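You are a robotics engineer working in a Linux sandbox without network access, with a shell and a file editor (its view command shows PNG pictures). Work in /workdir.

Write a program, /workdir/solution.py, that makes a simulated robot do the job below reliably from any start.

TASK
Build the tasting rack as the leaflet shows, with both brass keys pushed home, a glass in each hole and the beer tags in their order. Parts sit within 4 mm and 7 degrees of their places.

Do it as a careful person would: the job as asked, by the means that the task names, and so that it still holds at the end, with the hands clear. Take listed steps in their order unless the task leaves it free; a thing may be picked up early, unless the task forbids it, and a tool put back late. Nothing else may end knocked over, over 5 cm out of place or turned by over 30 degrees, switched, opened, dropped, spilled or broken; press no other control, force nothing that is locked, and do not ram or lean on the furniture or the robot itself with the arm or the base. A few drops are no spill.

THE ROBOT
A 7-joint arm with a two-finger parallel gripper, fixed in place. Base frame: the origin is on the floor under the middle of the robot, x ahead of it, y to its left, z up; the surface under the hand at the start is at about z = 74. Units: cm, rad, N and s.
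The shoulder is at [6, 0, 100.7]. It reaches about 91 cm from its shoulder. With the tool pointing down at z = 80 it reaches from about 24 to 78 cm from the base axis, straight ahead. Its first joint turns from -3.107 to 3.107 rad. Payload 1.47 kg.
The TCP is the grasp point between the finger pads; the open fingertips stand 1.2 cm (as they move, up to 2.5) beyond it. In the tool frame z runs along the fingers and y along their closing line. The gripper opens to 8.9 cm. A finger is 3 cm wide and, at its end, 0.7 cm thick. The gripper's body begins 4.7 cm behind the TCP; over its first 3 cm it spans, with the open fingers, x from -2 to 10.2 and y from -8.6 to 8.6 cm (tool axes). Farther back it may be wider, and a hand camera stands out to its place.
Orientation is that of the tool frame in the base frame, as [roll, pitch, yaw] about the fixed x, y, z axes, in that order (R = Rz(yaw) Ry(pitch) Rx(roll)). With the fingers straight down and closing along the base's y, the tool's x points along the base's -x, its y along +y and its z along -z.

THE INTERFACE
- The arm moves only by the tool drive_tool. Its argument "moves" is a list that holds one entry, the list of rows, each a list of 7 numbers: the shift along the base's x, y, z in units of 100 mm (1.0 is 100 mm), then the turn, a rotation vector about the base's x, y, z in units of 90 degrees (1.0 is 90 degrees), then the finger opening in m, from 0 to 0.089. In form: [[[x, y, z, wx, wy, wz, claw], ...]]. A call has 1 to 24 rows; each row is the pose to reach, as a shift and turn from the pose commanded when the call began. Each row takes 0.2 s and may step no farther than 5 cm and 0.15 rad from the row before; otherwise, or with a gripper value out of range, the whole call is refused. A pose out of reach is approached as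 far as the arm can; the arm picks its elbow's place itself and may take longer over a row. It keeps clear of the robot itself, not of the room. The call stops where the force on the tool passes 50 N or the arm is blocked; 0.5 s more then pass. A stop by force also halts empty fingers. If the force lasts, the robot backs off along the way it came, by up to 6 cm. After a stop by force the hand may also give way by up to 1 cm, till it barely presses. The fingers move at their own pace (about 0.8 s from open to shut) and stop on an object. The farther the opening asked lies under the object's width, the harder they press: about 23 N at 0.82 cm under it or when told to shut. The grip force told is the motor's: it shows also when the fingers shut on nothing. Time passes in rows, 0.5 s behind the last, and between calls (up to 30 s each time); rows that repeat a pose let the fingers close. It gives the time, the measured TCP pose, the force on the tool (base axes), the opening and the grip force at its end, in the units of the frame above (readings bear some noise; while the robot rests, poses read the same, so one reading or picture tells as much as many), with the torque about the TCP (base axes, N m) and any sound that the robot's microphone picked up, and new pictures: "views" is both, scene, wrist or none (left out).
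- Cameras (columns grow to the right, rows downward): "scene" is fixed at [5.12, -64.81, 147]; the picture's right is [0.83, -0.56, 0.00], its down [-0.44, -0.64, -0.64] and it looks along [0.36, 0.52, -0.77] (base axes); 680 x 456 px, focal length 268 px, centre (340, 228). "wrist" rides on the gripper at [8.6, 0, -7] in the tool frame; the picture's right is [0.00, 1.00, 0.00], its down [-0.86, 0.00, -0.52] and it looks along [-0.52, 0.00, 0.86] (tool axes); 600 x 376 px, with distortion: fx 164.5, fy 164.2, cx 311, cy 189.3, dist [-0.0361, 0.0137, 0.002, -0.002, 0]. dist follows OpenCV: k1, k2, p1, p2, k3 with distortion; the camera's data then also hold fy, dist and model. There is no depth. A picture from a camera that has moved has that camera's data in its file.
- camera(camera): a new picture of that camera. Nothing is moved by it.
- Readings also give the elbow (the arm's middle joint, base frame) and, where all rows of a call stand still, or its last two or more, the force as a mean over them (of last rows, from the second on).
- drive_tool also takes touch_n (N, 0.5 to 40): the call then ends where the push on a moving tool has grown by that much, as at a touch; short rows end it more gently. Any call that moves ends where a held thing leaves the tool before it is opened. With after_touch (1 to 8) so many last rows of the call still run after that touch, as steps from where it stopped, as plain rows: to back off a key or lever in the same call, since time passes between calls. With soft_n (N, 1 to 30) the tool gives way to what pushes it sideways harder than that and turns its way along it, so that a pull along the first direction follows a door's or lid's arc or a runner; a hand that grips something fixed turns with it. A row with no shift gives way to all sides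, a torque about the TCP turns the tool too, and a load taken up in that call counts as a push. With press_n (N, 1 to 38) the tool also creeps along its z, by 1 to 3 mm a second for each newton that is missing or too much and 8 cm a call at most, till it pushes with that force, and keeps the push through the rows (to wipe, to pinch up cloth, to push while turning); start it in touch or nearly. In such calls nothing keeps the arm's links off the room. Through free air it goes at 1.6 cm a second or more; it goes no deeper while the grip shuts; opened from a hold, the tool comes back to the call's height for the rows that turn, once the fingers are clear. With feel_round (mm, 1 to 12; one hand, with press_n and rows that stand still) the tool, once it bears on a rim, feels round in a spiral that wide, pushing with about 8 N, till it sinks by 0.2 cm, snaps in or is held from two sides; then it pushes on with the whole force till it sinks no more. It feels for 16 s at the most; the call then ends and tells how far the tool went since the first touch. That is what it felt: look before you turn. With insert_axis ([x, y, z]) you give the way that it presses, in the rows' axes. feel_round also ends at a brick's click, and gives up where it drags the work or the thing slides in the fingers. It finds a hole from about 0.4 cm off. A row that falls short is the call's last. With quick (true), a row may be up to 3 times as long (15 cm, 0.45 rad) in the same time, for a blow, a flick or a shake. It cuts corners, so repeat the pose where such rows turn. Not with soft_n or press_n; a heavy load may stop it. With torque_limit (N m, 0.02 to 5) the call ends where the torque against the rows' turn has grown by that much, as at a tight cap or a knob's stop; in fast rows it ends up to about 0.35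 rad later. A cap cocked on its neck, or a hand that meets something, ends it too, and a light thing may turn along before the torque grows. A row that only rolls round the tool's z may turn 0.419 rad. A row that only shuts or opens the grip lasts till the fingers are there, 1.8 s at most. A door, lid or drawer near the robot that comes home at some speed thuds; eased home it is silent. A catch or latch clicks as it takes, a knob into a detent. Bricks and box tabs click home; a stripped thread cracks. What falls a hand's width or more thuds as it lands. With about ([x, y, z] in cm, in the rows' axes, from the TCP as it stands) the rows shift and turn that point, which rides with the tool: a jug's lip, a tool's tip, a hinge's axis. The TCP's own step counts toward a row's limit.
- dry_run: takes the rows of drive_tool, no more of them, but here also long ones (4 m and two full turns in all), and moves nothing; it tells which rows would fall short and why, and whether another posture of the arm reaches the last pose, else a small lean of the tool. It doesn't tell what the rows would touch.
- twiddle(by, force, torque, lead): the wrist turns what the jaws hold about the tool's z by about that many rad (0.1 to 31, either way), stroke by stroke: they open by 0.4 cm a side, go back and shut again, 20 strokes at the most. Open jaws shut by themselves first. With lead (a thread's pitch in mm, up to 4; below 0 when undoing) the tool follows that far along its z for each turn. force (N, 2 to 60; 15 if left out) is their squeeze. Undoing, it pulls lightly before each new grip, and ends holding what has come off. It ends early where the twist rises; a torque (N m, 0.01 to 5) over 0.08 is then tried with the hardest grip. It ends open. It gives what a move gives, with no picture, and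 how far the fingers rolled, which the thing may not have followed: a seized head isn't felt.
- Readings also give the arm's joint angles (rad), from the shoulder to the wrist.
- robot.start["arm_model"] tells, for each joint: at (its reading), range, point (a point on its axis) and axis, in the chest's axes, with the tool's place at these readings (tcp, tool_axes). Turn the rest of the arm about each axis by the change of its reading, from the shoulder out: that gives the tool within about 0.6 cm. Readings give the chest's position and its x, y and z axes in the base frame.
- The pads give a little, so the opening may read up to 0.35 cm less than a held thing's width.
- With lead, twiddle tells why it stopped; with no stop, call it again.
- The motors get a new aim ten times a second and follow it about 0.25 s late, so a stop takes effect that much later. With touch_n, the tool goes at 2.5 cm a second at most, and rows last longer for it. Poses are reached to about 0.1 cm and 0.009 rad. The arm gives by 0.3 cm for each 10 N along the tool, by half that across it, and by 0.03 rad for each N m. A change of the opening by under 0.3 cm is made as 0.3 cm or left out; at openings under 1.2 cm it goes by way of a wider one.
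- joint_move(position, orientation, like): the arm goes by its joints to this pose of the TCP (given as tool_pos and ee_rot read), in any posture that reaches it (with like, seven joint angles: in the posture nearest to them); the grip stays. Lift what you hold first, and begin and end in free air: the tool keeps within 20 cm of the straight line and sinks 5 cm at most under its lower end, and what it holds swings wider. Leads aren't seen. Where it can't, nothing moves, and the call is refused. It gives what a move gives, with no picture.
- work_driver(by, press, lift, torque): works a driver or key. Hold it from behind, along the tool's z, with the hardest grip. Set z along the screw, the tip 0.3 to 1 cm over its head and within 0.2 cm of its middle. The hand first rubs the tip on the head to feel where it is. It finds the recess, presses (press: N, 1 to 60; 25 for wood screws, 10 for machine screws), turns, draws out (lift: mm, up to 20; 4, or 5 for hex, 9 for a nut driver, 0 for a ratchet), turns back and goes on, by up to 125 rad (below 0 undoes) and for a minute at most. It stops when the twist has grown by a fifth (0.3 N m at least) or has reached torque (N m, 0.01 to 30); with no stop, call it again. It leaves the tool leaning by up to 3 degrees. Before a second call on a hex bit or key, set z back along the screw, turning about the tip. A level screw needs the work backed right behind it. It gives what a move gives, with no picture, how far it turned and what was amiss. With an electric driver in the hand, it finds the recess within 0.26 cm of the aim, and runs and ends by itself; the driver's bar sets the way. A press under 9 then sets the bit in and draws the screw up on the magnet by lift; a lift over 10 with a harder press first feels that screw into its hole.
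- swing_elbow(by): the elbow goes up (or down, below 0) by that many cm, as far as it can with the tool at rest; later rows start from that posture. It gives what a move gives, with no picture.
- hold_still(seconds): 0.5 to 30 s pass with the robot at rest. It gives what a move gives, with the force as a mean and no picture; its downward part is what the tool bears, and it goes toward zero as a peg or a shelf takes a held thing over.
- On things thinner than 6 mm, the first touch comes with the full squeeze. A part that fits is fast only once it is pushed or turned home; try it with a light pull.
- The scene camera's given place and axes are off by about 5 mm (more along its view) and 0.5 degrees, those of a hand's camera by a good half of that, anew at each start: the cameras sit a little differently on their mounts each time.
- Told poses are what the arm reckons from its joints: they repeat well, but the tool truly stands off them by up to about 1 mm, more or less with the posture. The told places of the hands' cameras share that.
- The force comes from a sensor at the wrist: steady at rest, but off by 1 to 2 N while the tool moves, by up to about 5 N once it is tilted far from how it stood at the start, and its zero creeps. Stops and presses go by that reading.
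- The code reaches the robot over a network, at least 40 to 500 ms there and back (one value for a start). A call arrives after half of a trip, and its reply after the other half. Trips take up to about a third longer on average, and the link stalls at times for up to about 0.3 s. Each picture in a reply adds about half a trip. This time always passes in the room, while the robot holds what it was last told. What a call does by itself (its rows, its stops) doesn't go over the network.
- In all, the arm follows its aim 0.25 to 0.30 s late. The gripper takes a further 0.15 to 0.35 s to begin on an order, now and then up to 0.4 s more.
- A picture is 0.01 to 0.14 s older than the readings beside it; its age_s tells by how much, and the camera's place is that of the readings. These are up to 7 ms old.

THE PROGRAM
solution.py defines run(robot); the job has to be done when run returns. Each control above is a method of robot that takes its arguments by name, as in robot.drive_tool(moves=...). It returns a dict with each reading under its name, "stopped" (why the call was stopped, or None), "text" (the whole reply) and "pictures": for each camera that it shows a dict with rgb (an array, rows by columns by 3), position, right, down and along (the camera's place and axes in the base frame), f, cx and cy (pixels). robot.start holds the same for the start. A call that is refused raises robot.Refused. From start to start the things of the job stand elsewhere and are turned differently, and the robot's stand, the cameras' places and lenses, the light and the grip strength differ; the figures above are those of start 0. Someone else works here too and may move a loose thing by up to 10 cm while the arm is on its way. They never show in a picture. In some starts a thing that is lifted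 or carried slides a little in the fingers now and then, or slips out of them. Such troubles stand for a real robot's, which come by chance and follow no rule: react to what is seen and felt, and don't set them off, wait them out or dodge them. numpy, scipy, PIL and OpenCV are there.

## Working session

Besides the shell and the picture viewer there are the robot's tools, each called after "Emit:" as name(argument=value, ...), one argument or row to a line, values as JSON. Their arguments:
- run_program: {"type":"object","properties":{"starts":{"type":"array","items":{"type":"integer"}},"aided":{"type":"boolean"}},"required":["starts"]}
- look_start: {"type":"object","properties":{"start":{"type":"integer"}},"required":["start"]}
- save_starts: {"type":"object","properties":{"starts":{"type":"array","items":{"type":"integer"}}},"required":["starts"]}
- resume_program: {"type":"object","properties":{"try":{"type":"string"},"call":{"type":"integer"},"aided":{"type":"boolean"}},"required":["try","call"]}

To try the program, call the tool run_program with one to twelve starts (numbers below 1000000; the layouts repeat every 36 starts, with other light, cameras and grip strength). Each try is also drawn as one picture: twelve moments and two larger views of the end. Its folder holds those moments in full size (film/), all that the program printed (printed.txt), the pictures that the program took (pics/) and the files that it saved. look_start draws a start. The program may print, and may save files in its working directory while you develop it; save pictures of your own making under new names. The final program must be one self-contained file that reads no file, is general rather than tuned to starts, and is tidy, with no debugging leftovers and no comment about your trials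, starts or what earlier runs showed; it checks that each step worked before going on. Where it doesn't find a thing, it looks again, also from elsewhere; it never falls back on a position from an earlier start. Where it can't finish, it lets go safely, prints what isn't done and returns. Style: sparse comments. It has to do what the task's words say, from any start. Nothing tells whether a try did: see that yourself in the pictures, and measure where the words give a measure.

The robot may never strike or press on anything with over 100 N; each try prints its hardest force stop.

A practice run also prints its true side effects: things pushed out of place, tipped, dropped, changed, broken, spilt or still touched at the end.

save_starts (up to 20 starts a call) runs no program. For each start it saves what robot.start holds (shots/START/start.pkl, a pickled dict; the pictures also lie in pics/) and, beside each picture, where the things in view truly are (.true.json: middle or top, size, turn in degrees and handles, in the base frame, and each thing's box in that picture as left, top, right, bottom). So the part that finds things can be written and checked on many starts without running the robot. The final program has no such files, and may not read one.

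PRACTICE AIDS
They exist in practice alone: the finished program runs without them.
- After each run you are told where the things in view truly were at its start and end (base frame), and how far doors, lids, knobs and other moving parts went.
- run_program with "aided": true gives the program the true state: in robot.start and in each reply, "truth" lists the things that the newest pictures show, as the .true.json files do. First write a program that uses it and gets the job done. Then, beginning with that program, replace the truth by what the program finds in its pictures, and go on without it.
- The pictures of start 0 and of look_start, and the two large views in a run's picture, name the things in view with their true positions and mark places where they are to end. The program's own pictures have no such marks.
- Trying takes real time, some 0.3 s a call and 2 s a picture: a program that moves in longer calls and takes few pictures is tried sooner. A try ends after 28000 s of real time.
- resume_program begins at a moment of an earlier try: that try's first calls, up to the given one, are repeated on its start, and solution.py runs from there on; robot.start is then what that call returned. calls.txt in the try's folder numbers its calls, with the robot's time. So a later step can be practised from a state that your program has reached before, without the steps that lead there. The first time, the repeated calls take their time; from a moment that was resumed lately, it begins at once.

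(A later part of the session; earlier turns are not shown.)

View /workdir/v/scene0.png

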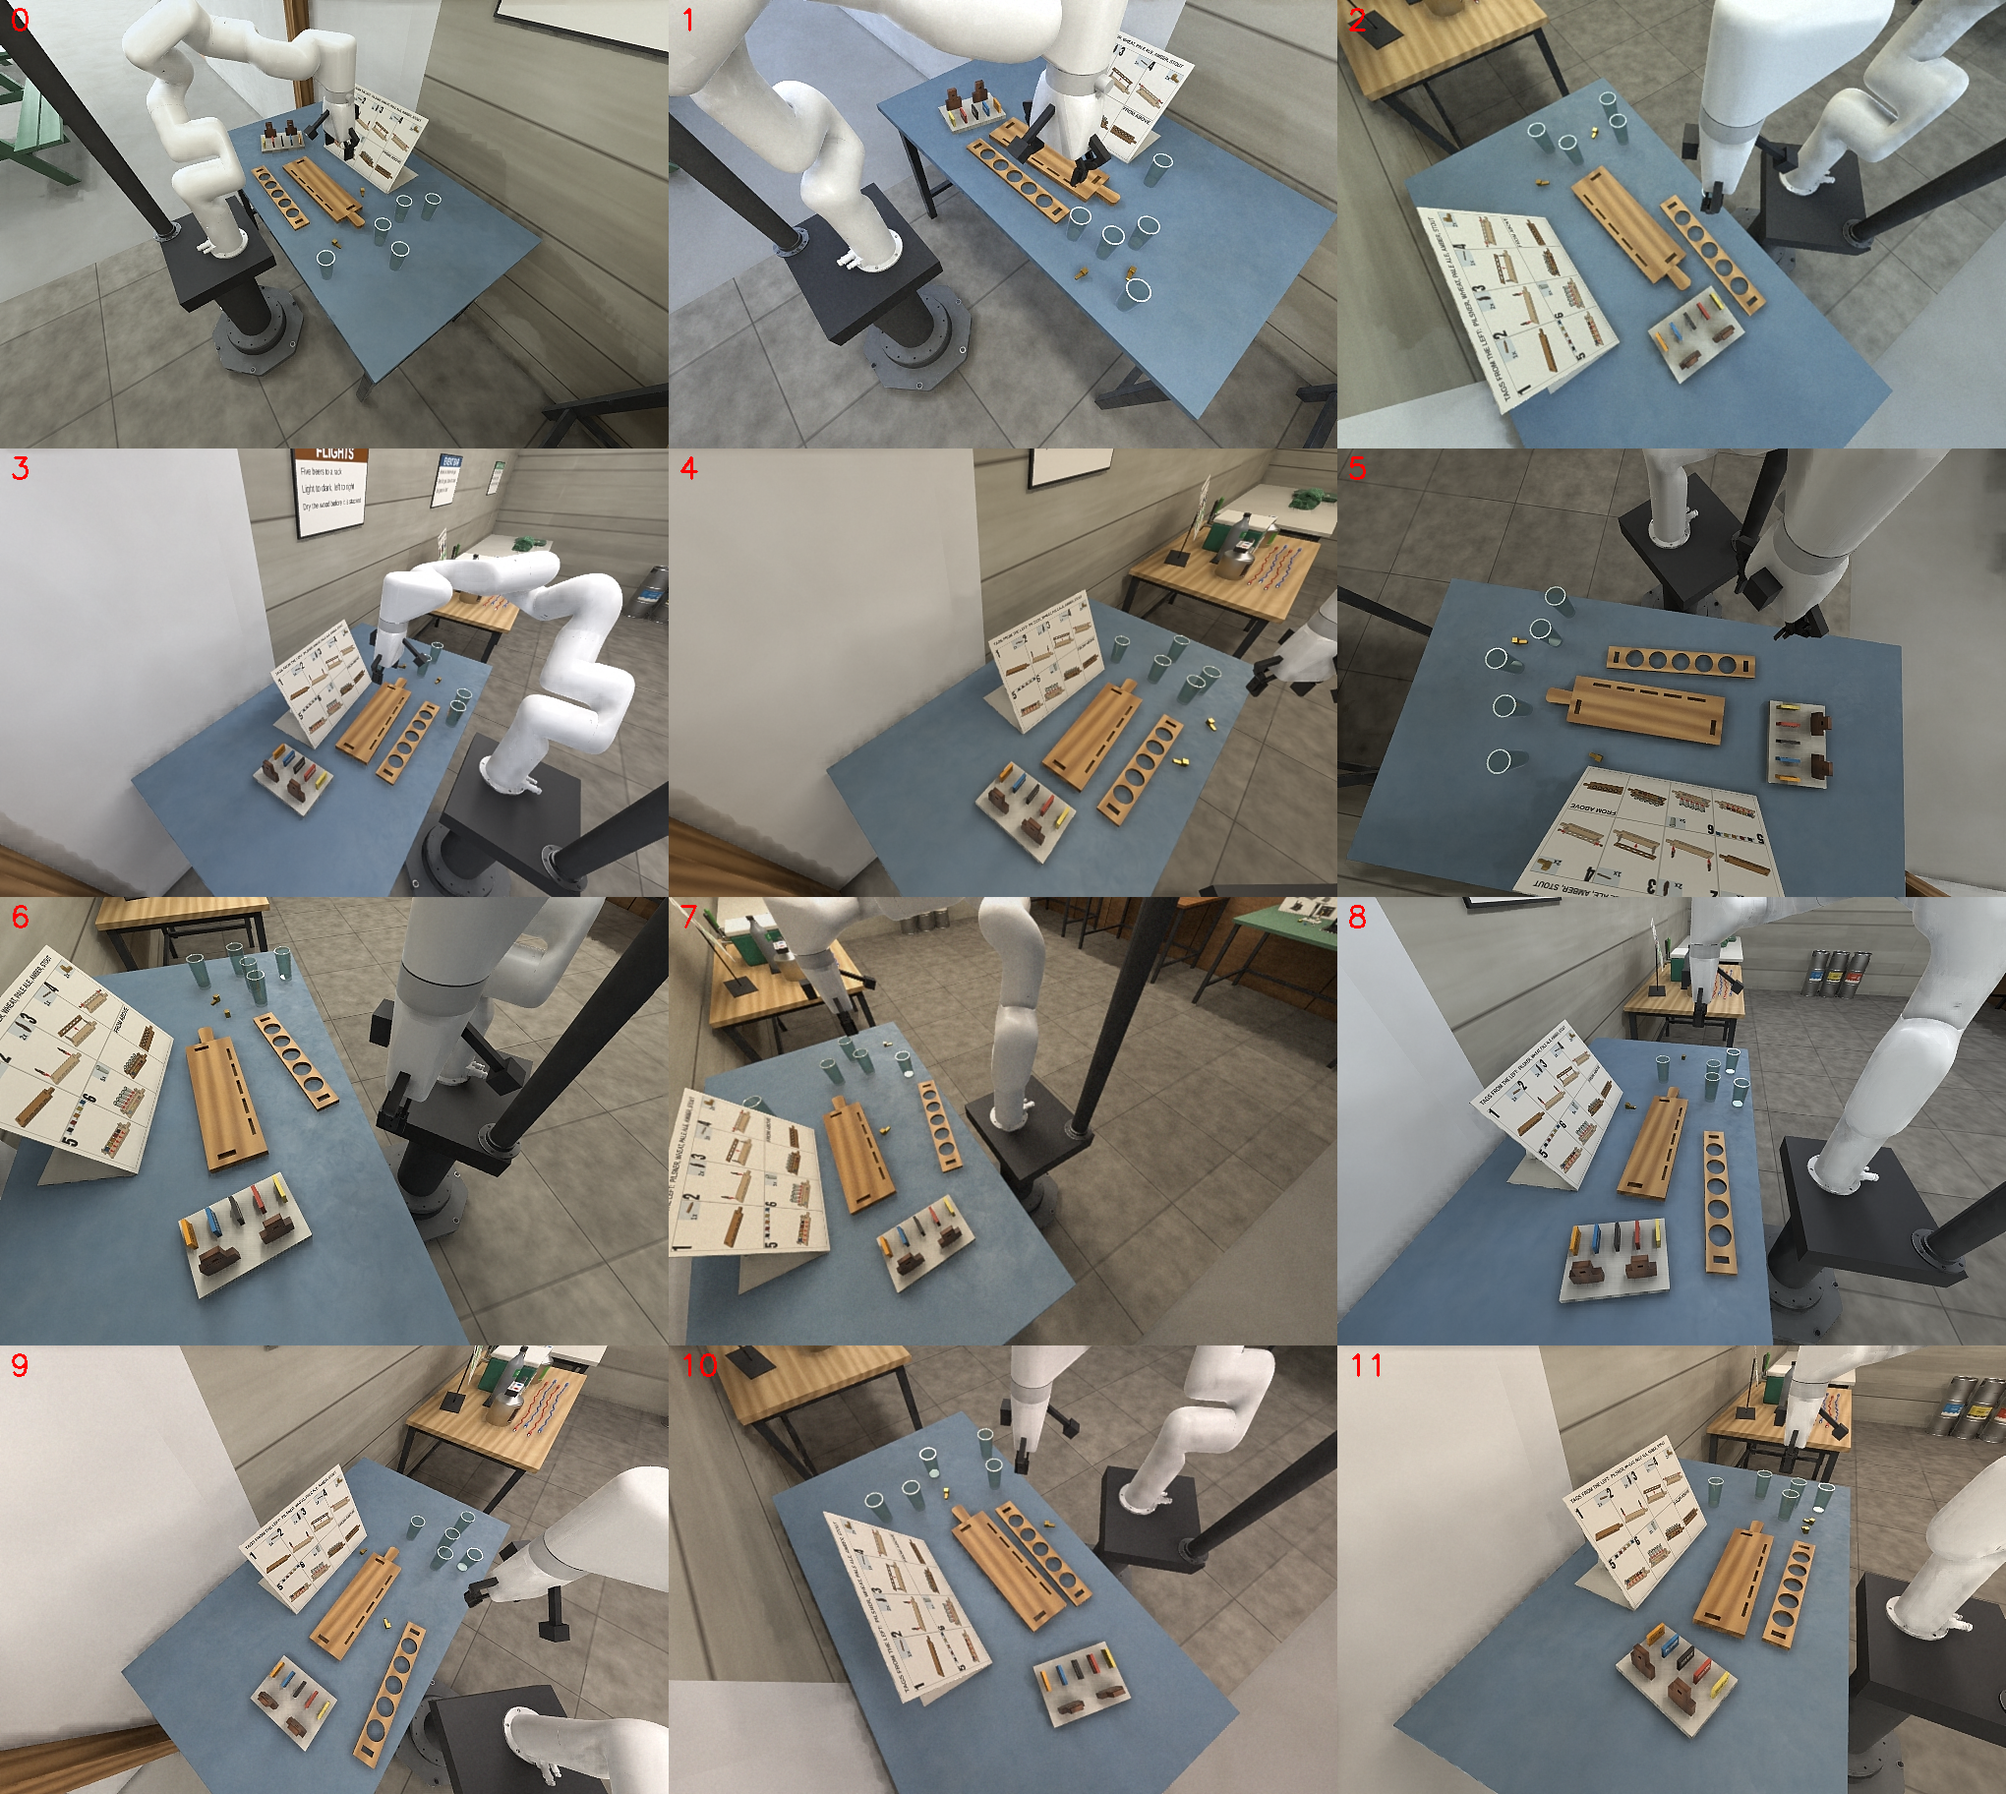

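View /workdir/v/wrist0.png

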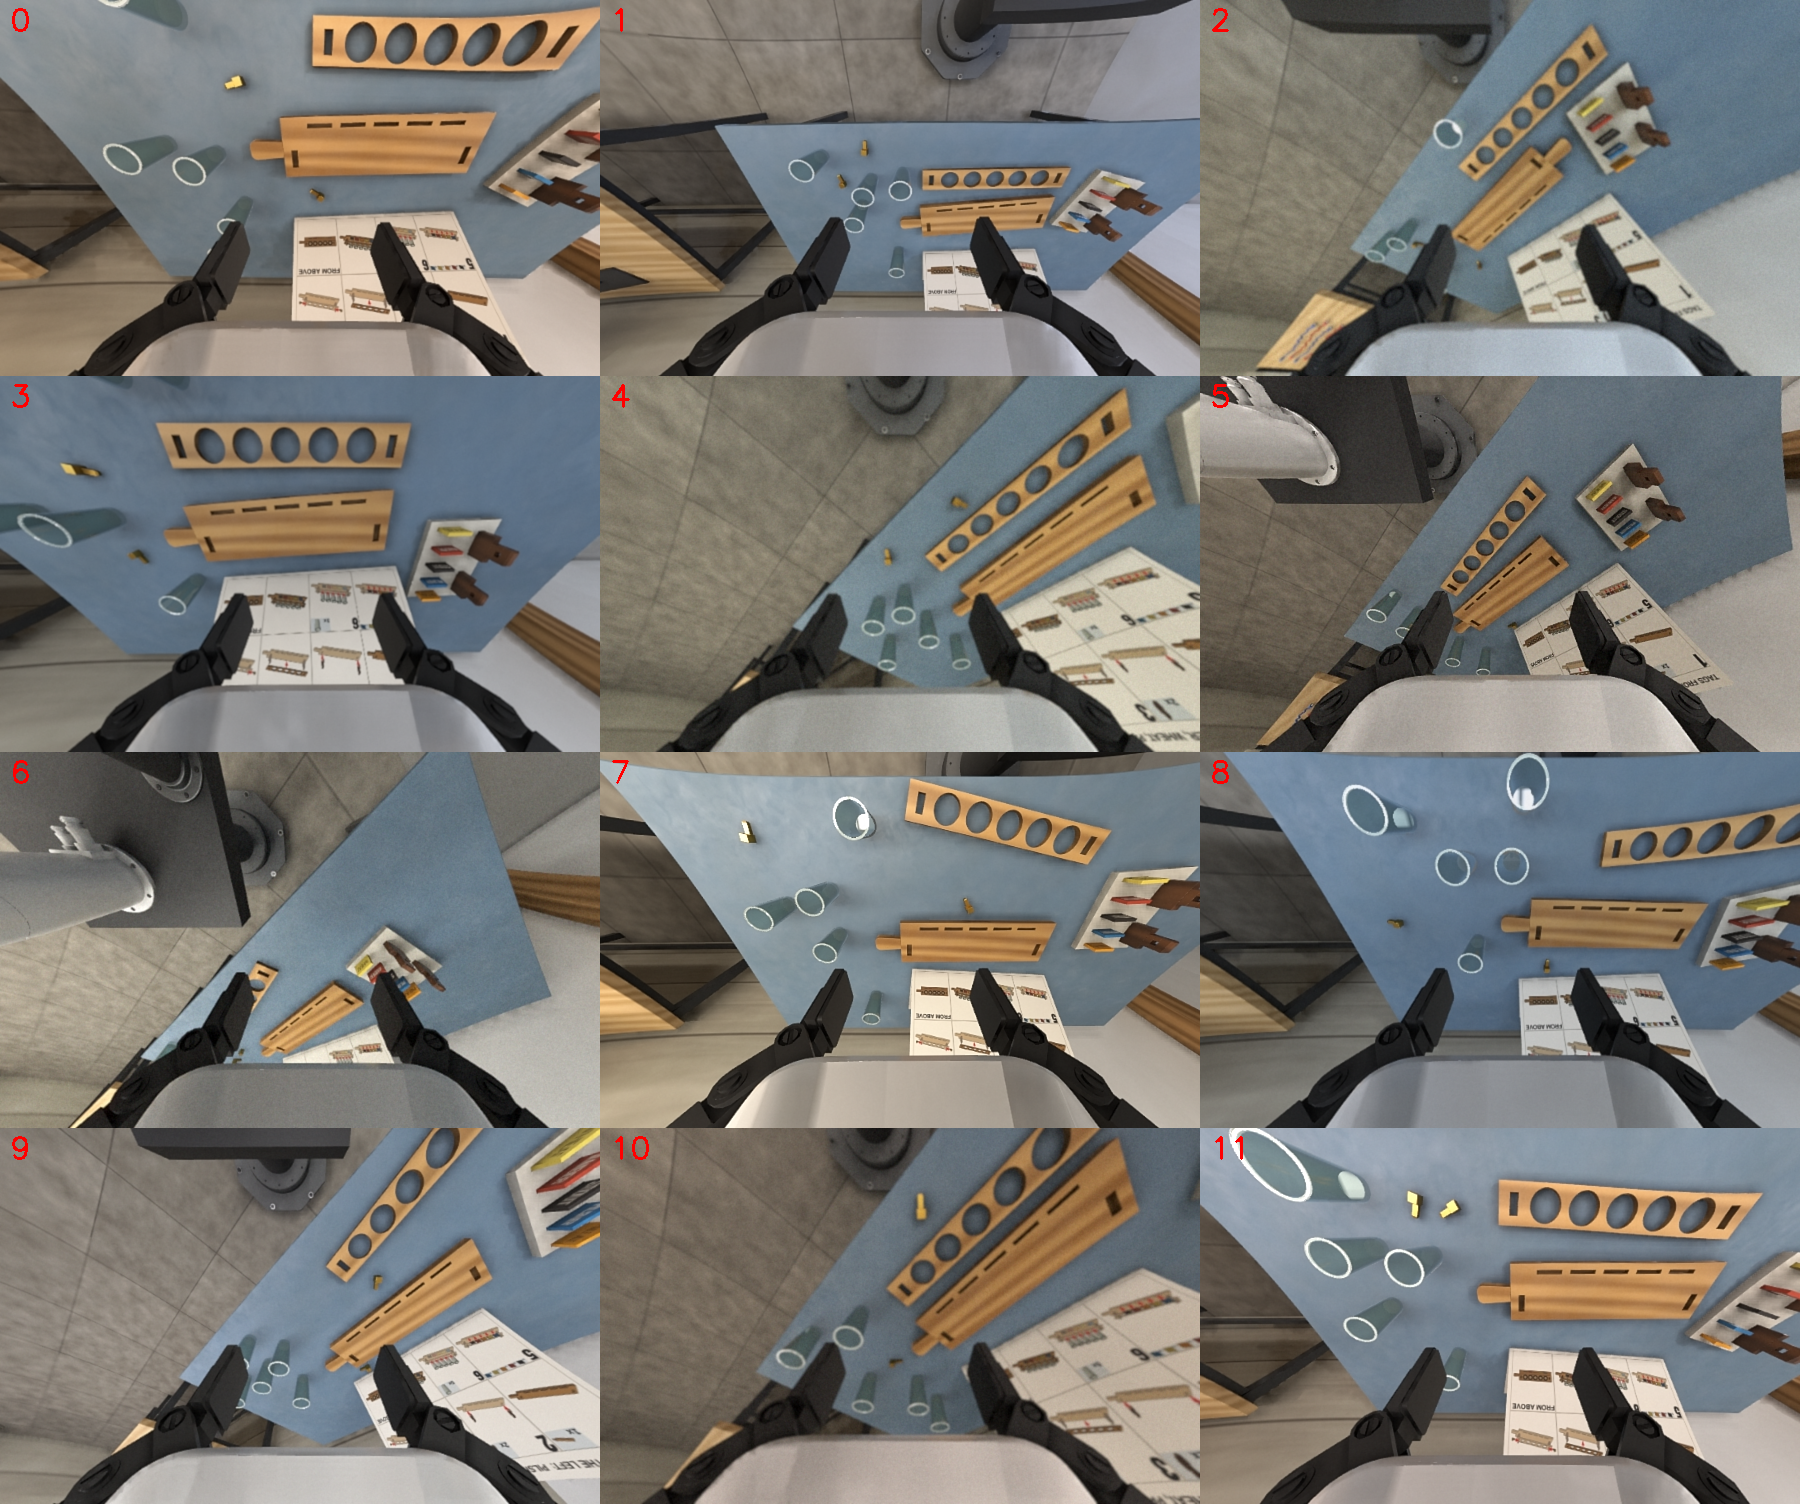

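```bash
cd /workdir; cat > tab.py <<'E'
import json,pickle,numpy as np
def truth(s):
    T={}; seen=set()
    for c in ('scene','wrist'):
        for t in json.load(open(f'shots/{s}/pics/000_{c}.true.json'))['things']:
            k=(t['name'],tuple(t['centre']))
            if k in seen: continue
            seen.add(k); T.setdefault(t['name'],[]).append(t)
    return T
if __name__=='__main__':
  for s in range(36):
    d=pickle.load(open(f'shots/{s}/start.pkl','rb'))
    T=truth(s)
    f=lambda t:'(%.0f,%.0f|%.0f)'%(t['centre'][0],t['centre'][1],t['yaw'])
    r=lambda t:np.hypot(t['centre'][0]-6,t['centre'][1])
    g=np.array([t['centre'][:2] for t in T['flight glass']]); 
    dg=min(np.linalg.norm(g[i]-g[j]) for i in range(len(g)) for j in range(i))
    dk=min(np.linalg.norm(a-np.array(k['centre'][:2])) for a in g for k in T['brass key'])
    tags=[n for n in T if 'tag' in n]; l=np.array(T['rack leg'][0]['centre'][:2]); y=np.radians(T['rack leg'][0]['yaw']); ax=np.array([-np.sin(y),np.cos(y)])
    order=''.join(n[:2] for n in sorted(tags,key=lambda n:np.array(T[n][0]['centre'][:2])@ax))
    print(s,'pad',f(T['flight paddle'][0]),'deck',f(T['glass deck'][0]),'leg',*[f(t) for t in T['rack leg']],'key',*[f(t) for t in T['brass key']],'rmax glass %.0f key %.0f leg %.0f tag %.0f'%(max(map(r,T['flight glass'])),max(map(r,T['brass key'])),max(map(r,T['rack leg'])),max(r(T[n][0]) for n in tags)),'dg %.1f dk %.1f'%(dg,dk),order,len(g),T['flight paddle'][0]['size'],T['flight paddle'][0]['foot_top_z'][0])
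E
python3 tab.py
```

```text
0 pad (46,2|-88) deck (30,12|-91) leg (46,49|-113) (55,45|-113) key (58,-7|56) (36,-22|105) rmax glass 71 key 53 leg 67 tag 62 dg 9.9 dk 11.4 whamstpipa 5 [45.8, 12.0, 2.1] 74.0
1 pad (63,-8|-85) deck (49,-5|-89) leg (54,32|-105) (64,30|-105) key (50,-47|15) (41,-39|-6) rmax glass 80 key 64 leg 65 tag 63 dg 8.9 dk 8.0 whamstpipa 5 [45.8, 12.0, 2.1] 74.0
2 pad (55,24|140) deck (32,28|-45) leg (28,49|-48) (35,56|-48) key (86,13|15) (74,-8|-100) rmax glass 82 key 81 leg 63 tag 64 dg 10.0 dk 9.0 whamstpipa 5 [45.8, 12.0, 2.1] 74.0
3 pad (48,0|-86) deck (34,4|-90) leg (51,43|-88) (61,44|-88) key (37,-32|-101) (55,-32|-161) rmax glass 60 key 58 leg 70 tag 69 dg 7.9 dk 8.1 whamstpipa 5 [45.8, 12.0, 2.1] 74.0
4 pad (56,35|-41) deck (43,26|-45) leg (26,58|-41) (32,66|-41) key (43,16|-111) (55,1|7) rmax glass 83 key 49 leg 71 tag 72 dg 8.4 dk 11.1 whamstpipa 5 [45.8, 12.0, 2.1] 74.0
5 pad (45,39|-44) deck (28,36|-40) leg (10,69|-41) (17,76|-41) key (59,43|123) (60,5|-36) rmax glass 76 key 68 leg 77 tag 76 dg 9.2 dk 7.3 whamstpipa 5 [45.8, 12.0, 2.1] 74.0
6 pad (54,33|-39) deck (44,16|-31) leg (21,56|-32) (26,65|-32) key (79,6|-86) (72,9|141) rmax glass 82 key 73 leg 68 tag 70 dg 8.7 dk 10.6 whamstpipa 5 [45.8, 12.0, 2.1] 74.0
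7 pad (53,-16|-90) deck (27,-11|79) leg (40,26|-87) (50,27|-87) key (28,-62|-11) (43,-16|30) rmax glass 81 key 66 leg 51 tag 52 dg 11.5 dk 14.9 whamstpipa 5 [45.8, 12.0, 2.1] 74.0
8 pad (54,-7|-91) deck (36,10|-84) leg (49,32|-75) (59,35|-75) key (53,-56|82) (66,-18|0) rmax glass 64 key 73 leg 63 tag 65 dg 9.0 dk 20.2 whamstpipa 5 [45.8, 12.0, 2.1] 74.0
9 pad (51,36|-43) deck (22,33|-37) leg (16,60|-43) (22,68|-43) key (40,30|-175) (69,32|126) rmax glass 69 key 71 leg 70 tag 70 dg 9.4 dk 20.9 whamstpipa 5 [45.8, 12.0, 2.1] 74.0
10 pad (48,31|-42) deck (36,25|-44) leg (15,61|-61) (24,66|-61) key (69,10|-82) (34,16|4) rmax glass 83 key 64 leg 69 tag 66 dg 11.1 dk 9.6 whamstpipa 5 [45.8, 12.0, 2.1] 74.0
11 pad (48,-0|-89) deck (34,1|87) leg (49,42|-109) (58,38|-109) key (34,-27|116) (33,-32|158) rmax glass 67 key 42 leg 65 tag 61 dg 8.8 dk 7.8 whamstpipa 5 [45.8, 12.0, 2.1] 74.0
12 pad (56,-6|-88) deck (34,-7|-90) leg (34,31|-61) (43,36|-61) key (75,-26|-178) (62,-34|52) rmax glass 76 key 74 leg 52 tag 54 dg 11.8 dk 8.2 whamstpipa 5 [45.8, 12.0, 2.1] 74.0
13 pad (46,-19|-90) deck (34,-13|-90) leg (40,22|-71) (50,26|-71) key (26,-31|165) (57,-46|124) rmax glass 81 key 68 leg 50 tag 53 dg 11.4 dk 10.8 whamstpipa 5 [45.8, 12.0, 2.1] 74.0
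14 pad (51,-16|-89) deck (38,-16|85) leg (53,23|-69) (63,26|-69) key (28,-31|-148) (41,-41|25) rmax glass 85 key 54 leg 63 tag 66 dg 12.1 dk 7.9 whamstpipa 5 [45.8, 12.0, 2.1] 74.0
15 pad (54,38|-46) deck (44,27|-50) leg (14,51|-39) (20,59|-39) key (82,30|-19) (64,4|140) rmax glass 81 key 81 leg 60 tag 61 dg 8.3 dk 6.9 whamstpipa 5 [45.8, 12.0, 2.1] 74.0
16 pad (48,4|-90) deck (30,8|78) leg (42,48|-119) (51,43|-119) key (56,1|113) (30,-18|-73) rmax glass 65 key 50 leg 62 tag 57 dg 9.0 dk 11.8 whamstpipa 5 [45.8, 12.0, 2.1] 74.0
17 pad (38,-38|-125) deck (26,-23|-144) leg (64,-1|-118) (73,-6|-118) key (15,-58|-73) (3,-46|-130) rmax glass 75 key 59 leg 68 tag 68 dg 10.0 dk 6.6 whamstpipa 5 [45.8, 12.0, 2.1] 74.0
18 pad (48,40|128) deck (31,32|127) leg (11,62|-48) (18,69|-48) key (69,21|-73) (88,16|-161) rmax glass 80 key 84 leg 70 tag 69 dg 7.9 dk 6.3 whamstpipa 5 [45.8, 12.0, 2.1] 74.0
19 pad (52,33|-42) deck (41,21|-37) leg (10,45|-40) (16,52|-40) key (68,9|81) (75,10|-84) rmax glass 81 key 70 leg 53 tag 53 dg 10.5 dk 10.4 whamstpipa 5 [45.8, 12.0, 2.1] 74.0
20 pad (47,-16|-89) deck (29,-7|-94) leg (42,24|-96) (52,23|-96) key (36,-58|110) (37,-18|80) rmax glass 82 key 66 leg 51 tag 51 dg 9.5 dk 10.3 whamstpipa 5 [45.8, 12.0, 2.1] 74.0
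21 pad (50,4|-85) deck (30,6|83) leg (33,45|-105) (43,42|-105) key (27,-26|77) (63,-34|136) rmax glass 68 key 66 leg 56 tag 52 dg 8.6 dk 12.0 whamstpipa 5 [45.8, 12.0, 2.1] 74.0
22 pad (56,-14|85) deck (37,-9|90) leg (42,32|-114) (51,27|-114) key (29,-25|45) (29,-43|111) rmax glass 76 key 49 leg 52 tag 49 dg 10.3 dk 13.9 whamstpipa 5 [45.8, 12.0, 2.1] 74.0
23 pad (54,-14|-89) deck (38,-10|-85) leg (43,30|-105) (53,28|-105) key (51,-62|16) (31,-51|-121) rmax glass 79 key 77 leg 55 tag 53 dg 9.7 dk 9.8 whamstpipa 5 [45.8, 12.0, 2.1] 74.0
24 pad (52,4|-89) deck (36,5|-100) leg (40,43|-56) (48,48|-56) key (23,-10|70) (22,-26|-63) rmax glass 69 key 30 leg 64 tag 66 dg 12.3 dk 11.7 whamstpipa 5 [45.8, 12.0, 2.1] 74.0
25 pad (51,35|138) deck (34,28|-47) leg (20,65|-66) (29,69|-66) key (34,12|32) (55,16|-49) rmax glass 76 key 52 leg 73 tag 70 dg 8.9 dk 10.7 whamstpipa 5 [45.8, 12.0, 2.1] 74.0
26 pad (52,1|-90) deck (36,3|105) leg (32,37|-83) (42,38|-83) key (41,-41|131) (40,-48|75) rmax glass 69 key 59 leg 53 tag 51 dg 7.9 dk 12.2 whamstpipa 5 [45.8, 12.0, 2.1] 74.0
27 pad (45,37|-46) deck (32,28|138) leg (10,62|-44) (17,69|-44) key (74,30|-124) (54,3|-144) rmax glass 79 key 74 leg 70 tag 69 dg 10.0 dk 11.5 whamstpipa 5 [45.8, 12.0, 2.1] 74.0
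28 pad (44,41|-45) deck (22,32|135) leg (9,67|-63) (18,72|-63) key (29,39|127) (53,-2|-127) rmax glass 69 key 47 leg 72 tag 69 dg 10.5 dk 10.4 whamstpipa 5 [45.8, 12.0, 2.1] 74.0
29 pad (43,-13|-92) deck (26,5|-92) leg (42,31|-96) (52,30|-96) key (29,-33|96) (60,-54|-30) rmax glass 74 key 76 leg 54 tag 53 dg 10.4 dk 7.2 whamstpipa 5 [45.8, 12.0, 2.1] 74.0
30 pad (57,0|-92) deck (40,-2|-85) leg (44,43|-104) (54,40|-104) key (51,-44|65) (30,-10|-101) rmax glass 76 key 63 leg 62 tag 59 dg 10.4 dk 9.7 whamstpipa 5 [45.8, 12.0, 2.1] 74.0
31 pad (55,-5|-95) deck (42,-4|-89) leg (50,34|-99) (60,32|-99) key (52,-32|139) (40,-40|179) rmax glass 70 key 56 leg 63 tag 62 dg 10.5 dk 7.1 whamstpipa 5 [45.8, 12.0, 2.1] 74.0
32 pad (54,6|-103) deck (36,14|-88) leg (37,48|-67) (47,52|-67) key (45,-22|-129) (30,-2|102) rmax glass 73 key 45 leg 66 tag 66 dg 10.5 dk 11.8 whamstpipa 5 [45.8, 12.0, 2.1] 74.0
33 pad (56,-16|-93) deck (40,-23|-97) leg (39,22|-91) (49,22|-91) key (30,-16|178) (66,-46|-124) rmax glass 77 key 76 leg 48 tag 48 dg 11.0 dk 10.4 whamstpipa 5 [45.8, 12.0, 2.1] 74.0
34 pad (47,33|-51) deck (37,24|-44) leg (22,63|-49) (29,69|-49) key (68,-15|50) (32,20|115) rmax glass 75 key 64 leg 73 tag 73 dg 10.1 dk 14.4 whamstpipa 5 [45.8, 12.0, 2.1] 74.0
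35 pad (52,32|140) deck (35,21|-39) leg (10,49|-19) (13,59|-19) key (52,-3|162) (72,-4|-161) rmax glass 84 key 66 leg 59 tag 62 dg 8.5 dk 9.6 whamstpipa 5 [45.8, 12.0, 2.1] 74.0
```

```bash
cd /workdir; cat > util.py <<'E'
import json,pickle,numpy as np,cv2
def load(path):
    c=json.load(open(path+'.json')); c['rgb']=cv2.imread(path+'.png')[:,:,::-1].copy()
    for k in ('position','right','down','along'): c[k]=np.array(c[k],float)
    return c
def ray(c,uv):
    K=np.array([[c['f'],0,c['cx']],[0,c.get('fy',c['f']),c['cy']],[0,0,1]])
    d=np.array(c.get('dist',[0,0,0,0,0]),float)
    n=cv2.undistortPointsIter(np.array(uv,float).reshape(-1,1,2),K,d,None,None,(3,50,1e-9)).reshape(-1,2)
    r=n[:,:1]*c['right']+n[:,1:]*c['down']+c['along']
    return r/np.linalg.norm(r,axis=1,keepdims=True)
def onz(c,uv,z):
    r=ray(c,uv); return c['position']+r*((z-c['position'][2])/r[:,2:3])
def proj(c,P):
    P=np.array(P,float).reshape(-1,3)-c['position']
    z=P@c['along']; x=P@c['right']/z; y=P@c['down']/z
    k1,k2,p1,p2,k3=c.get('dist',[0]*5); r2=x*x+y*y; g=1+k1*r2+k2*r2*r2
    return np.c_[c['cx']+c['f']*(x*g+2*p1*x*y+p2*(r2+2*x*x)),c['cy']+c.get('fy',c['f'])*(y*g+p1*(r2+2*y*y)+2*p2*x*y)]
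def tri(cs,uvs):
    A=np.zeros((3,3));b=np.zeros(3)
    for c,uv in zip(cs,uvs):
        r=ray(c,uv)[0]; M=np.eye(3)-np.outer(r,r); A+=M;b+=M@c['position']
    return np.linalg.solve(A,b)
E
python3 -c "
from util import *
w=load('shots/0/pics/000_wrist'); s=load('shots/0/pics/000_scene')
print(onz(w,[[295,218],[455,212]],74.5))
print(onz(s,[[399,194]],74.5))
r=ray(s,[[434,122]])[0]
for t in np.arange(80,110,5): print(s['position']+t*r)
"
```

```text
[[ 66.08898941 -12.63642617  74.5       ]
 [ 64.14678136  30.07147077  74.5       ]]
[[ 67.53478015 -14.34456927  74.5       ]]
[ 63.12729903 -23.86341055 110.14175707]
[ 66.75275522 -21.30424871 107.83811689]
[ 70.37821141 -18.74508687 105.5344767 ]
[ 74.0036676  -16.18592503 103.23083652]
[ 77.62912379 -13.62676319 100.92719634]
[ 81.25457998 -11.06760135  98.62355616]
```

```bash
cd /workdir; cat > mot.py <<'E'
import numpy as np, cv2
from scipy.spatial.transform import Rotation as Rot

def rot(v): return Rot.from_rotvec(v).as_matrix()
def down(yaw, tilt=0.0):
    return rot([0,0,yaw]) @ rot([0,-tilt,0]) @ np.diag([-1.,1,-1])
class Arm:
    def __init__(s, robot):
        s.r=robot; s.take(robot.start); s.claw=min(0.089,robot.start['gripper_width']/100)
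    def take(s,o):
        s.o=o; s.p=np.array(o['tool_pos'],float); s.R=Rot.from_euler('xyz',o['ee_rot']).as_matrix(); return o
    def go(s,p=None,R=None,claw=None,step=4.0,hold=0,**kw):
        p=s.p if p is None else np.array(p,float); R=s.R if R is None else R
        if claw is not None: s.claw=claw/100
        while True:
            d=p-s.p; w=Rot.from_matrix(R@s.R.T).as_rotvec()
            n=int(max(1,np.ceil(np.linalg.norm(d)/step),np.ceil(np.linalg.norm(w)/0.14)))
            m=min(n,24-hold)
            rows=[[*(d*k/n/10),*(w*k/n/(np.pi/2)),s.claw] for k in range(1,m+1)]
            rows+= [rows[-1]]*hold
            o=s.take(s.r.drive_tool(moves=[[list(map(float,r)) for r in rows]],**kw))
            if m==n or o['stopped']: return o
    def cam_to(s,c,R):
        return s.go(np.array(c)-R@np.array([8.6,0,-7]),R)
E
cat mot.py > solution.py; cat >> solution.py <<'E'
def run(robot):
    a=Arm(robot)
    n=np.array([-0.92,0,0.39]); up=np.array([0.39,0,0.92])
    R=down(0,np.radians(36))
    def at(y,h,d):
        b=np.array([65.3-0.045*(y-8),y,74.5])+up*h+n*d
        o=a.cam_to(b,R); print(o['stopped'],a.p)
        robot.camera(camera='wrist')
    a.go([40,0,105])
    at(8,12,26)
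    for y in (24,13.5,3,-7.5):
        at(y,17,14.5)
    for y in (-7.5,3,13.5,24):
        at(y,6,15.5)
    print(o if False else a.o['text'])
E
```

```text
(no output)
```

Emit:
run_program(
  starts=[0],
  aided=true,
)

```text
start 0: the program ran to its end; ended at 16 s after 19 calls; force stops 0; side effects: none; picture: runs/004_start0/film.png
truly, at the start (base frame, cm): flight paddle middle [46.3, 2.3, 75.1], turned -88.0 degrees; rack leg middle [45.8, 49.1, 78.9], turned -113.0 degrees; brass key middle [58.2, -7.0, 74.9], turned 56.0 degrees; rack leg middle [55.0, 45.2, 78.9], turned -113.0 degrees; brass key middle [35.6, -21.8, 74.9], turned 105.0 degrees; glass deck middle [30.3, 11.6, 74.6], turned -91.0 degrees; flight glass middle [46.2, -38.6, 78.8], turned -157.0 degrees; pilsner tag middle [51.6, 39.0, 76.6], turned -113.0 degrees; flight glass middle [26.7, -28.9, 78.8], turned 7.0 degrees; wheat tag middle [40.0, 43.9, 76.6], turned -113.0 degrees; flight glass middle [48.3, -28.6, 78.8], turned -18.0 degrees; pale ale tag middle [55.4, 37.4, 76.6], turned -113.0 degrees; flight glass middle [69.9, -29.8, 78.8], turned -89.0 degrees; amber tag middle [43.8, 42.3, 76.6], turned -113.0 degrees; flight glass middle [61.2, -25.0, 78.8], turned 139.0 degrees; stout tag middle [47.7, 40.7, 76.6], turned -113.0 degrees
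truly, at the end (base frame, cm): flight paddle middle [46.3, 2.3, 75.1], turned -88.0 degrees; rack leg middle [45.8, 49.1, 78.9], turned -113.0 degrees; brass key middle [58.2, -7.0, 74.9], turned 56.0 degrees; rack leg middle [55.0, 45.2, 78.9], turned -113.0 degrees; brass key middle [35.6, -21.8, 74.9], turned 105.0 degrees; glass deck middle [30.3, 11.6, 74.6], turned -91.0 degrees; flight glass middle [46.2, -38.6, 78.8], turned -157.0 degrees; flight glass middle [26.7, -28.9, 78.8], turned 7.0 degrees; flight glass middle [48.3, -28.6, 78.8], turned -18.0 degrees; pale ale tag middle [55.4, 37.4, 76.6], turned -113.0 degrees; flight glass middle [69.9, -29.8, 78.8], turned -89.0 degrees; flight glass middle [61.2, -25.0, 78.8], turned 139.0 degrees; leaflet middle [74.2, 8.8, 87.3], turned -86.0 degrees; slotted block middle [48.9, 43.4, 74.8], turned -113.0 degrees
None [57.14  7.84 94.99]
None [68.98 24.05 95.21]
None [69.33 13.47 95.18]
None [69.93  3.01 95.22]
None [70.34 -7.36 95.13]
None [65.13 -7.6  85.47]
None [64.83  3.01 85.54]
None [64.17 13.43 85.39]
None [63.67 24.03 85.48]
time_s: 15.8
tool_pos: [63.67, 24.03, 85.48]
ee_rot: [-3.141, 0.625, 3.14]
wrist_force: [-0.2, -0.3, 0.0]
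torque: [0.04, -0.01, 0.01]
gripper_width: 8.89
grip_force: 0.1
joint angles: [-1.497, -1.299, 1.717, 1.96, 1.6, 0.744, 2.749]
elbow: [9.11, 28.71, 107.8]
joints allow a turn about the tool's z of: [0.175, -5.76]
chest position: [0.01, -0.03, 100.68]
chest axes: [[1.0, 0.0, 0.0], [0.0, 1.0, 0.0], [0.0, 0.0, 1.0]]
```

```bash
cd /workdir; ls runs/004_start0 runs/004_start0/pics; cat runs/004_start0/calls.txt | head -30
```

```text
runs/004_start0:
calls.txt
film
film.png
pics
printed.txt
solution.py

runs/004_start0/pics:
000_scene.json
000_scene.png
000_wrist.json
000_wrist.png
003_wrist.json
003_wrist.png
005_wrist.json
005_wrist.png
008_wrist.json
008_wrist.png
010_wrist.json
010_wrist.png
012_wrist.json
012_wrist.png
014_wrist.json
014_wrist.png
017_wrist.json
017_wrist.png
019_wrist.json
019_wrist.png
021_wrist.json
021_wrist.png
1 1.2 s drive_tool
2 3.0 s drive_tool
3 3.1 s camera
4 4.9 s drive_tool
5 4.9 s camera
6 6.4 s drive_tool
7 6.4 s camera
8 7.8 s drive_tool
9 7.9 s camera
10 9.9 s drive_tool
11 10.0 s camera
12 11.2 s drive_tool
13 11.2 s camera
14 13.2 s drive_tool
15 13.3 s camera
16 14.5 s drive_tool
17 14.6 s camera
18 15.8 s drive_tool
19 15.8 s camera
```

View /workdir/runs/004_start0/film.png

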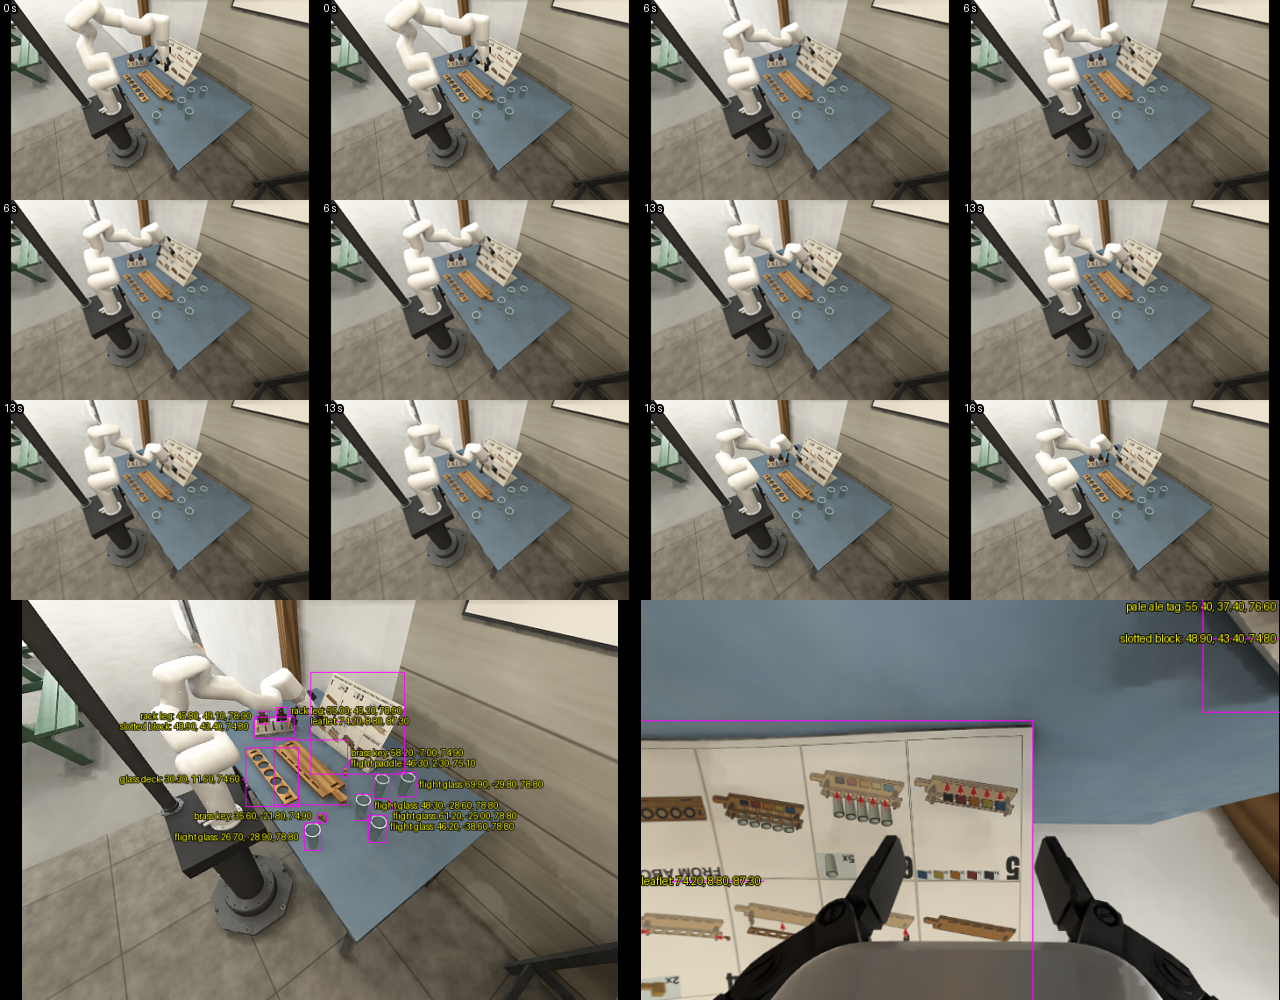

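```bash
cd /workdir; python3 -c "
import cv2,numpy as np
d='runs/004_start0/pics/'
def g(n): return cv2.imread(d+'%03d_wrist.png'%n)[::-1,::-1]
cv2.imwrite('v/a.png',cv2.resize(g(3),None,fx=2.5,fy=2.5,interpolation=cv2.INTER_CUBIC))
ims=[cv2.resize(g(n)[60:330,150:430],None,fx=2,fy=2,interpolation=cv2.INTER_CUBIC) for n in (5,8,10,12,21,19,17,14)]
cv2.imwrite('v/b.png',np.vstack([np.hstack(ims[:4]),np.hstack(ims[4:])]))
"
```

```text
(no output)
```

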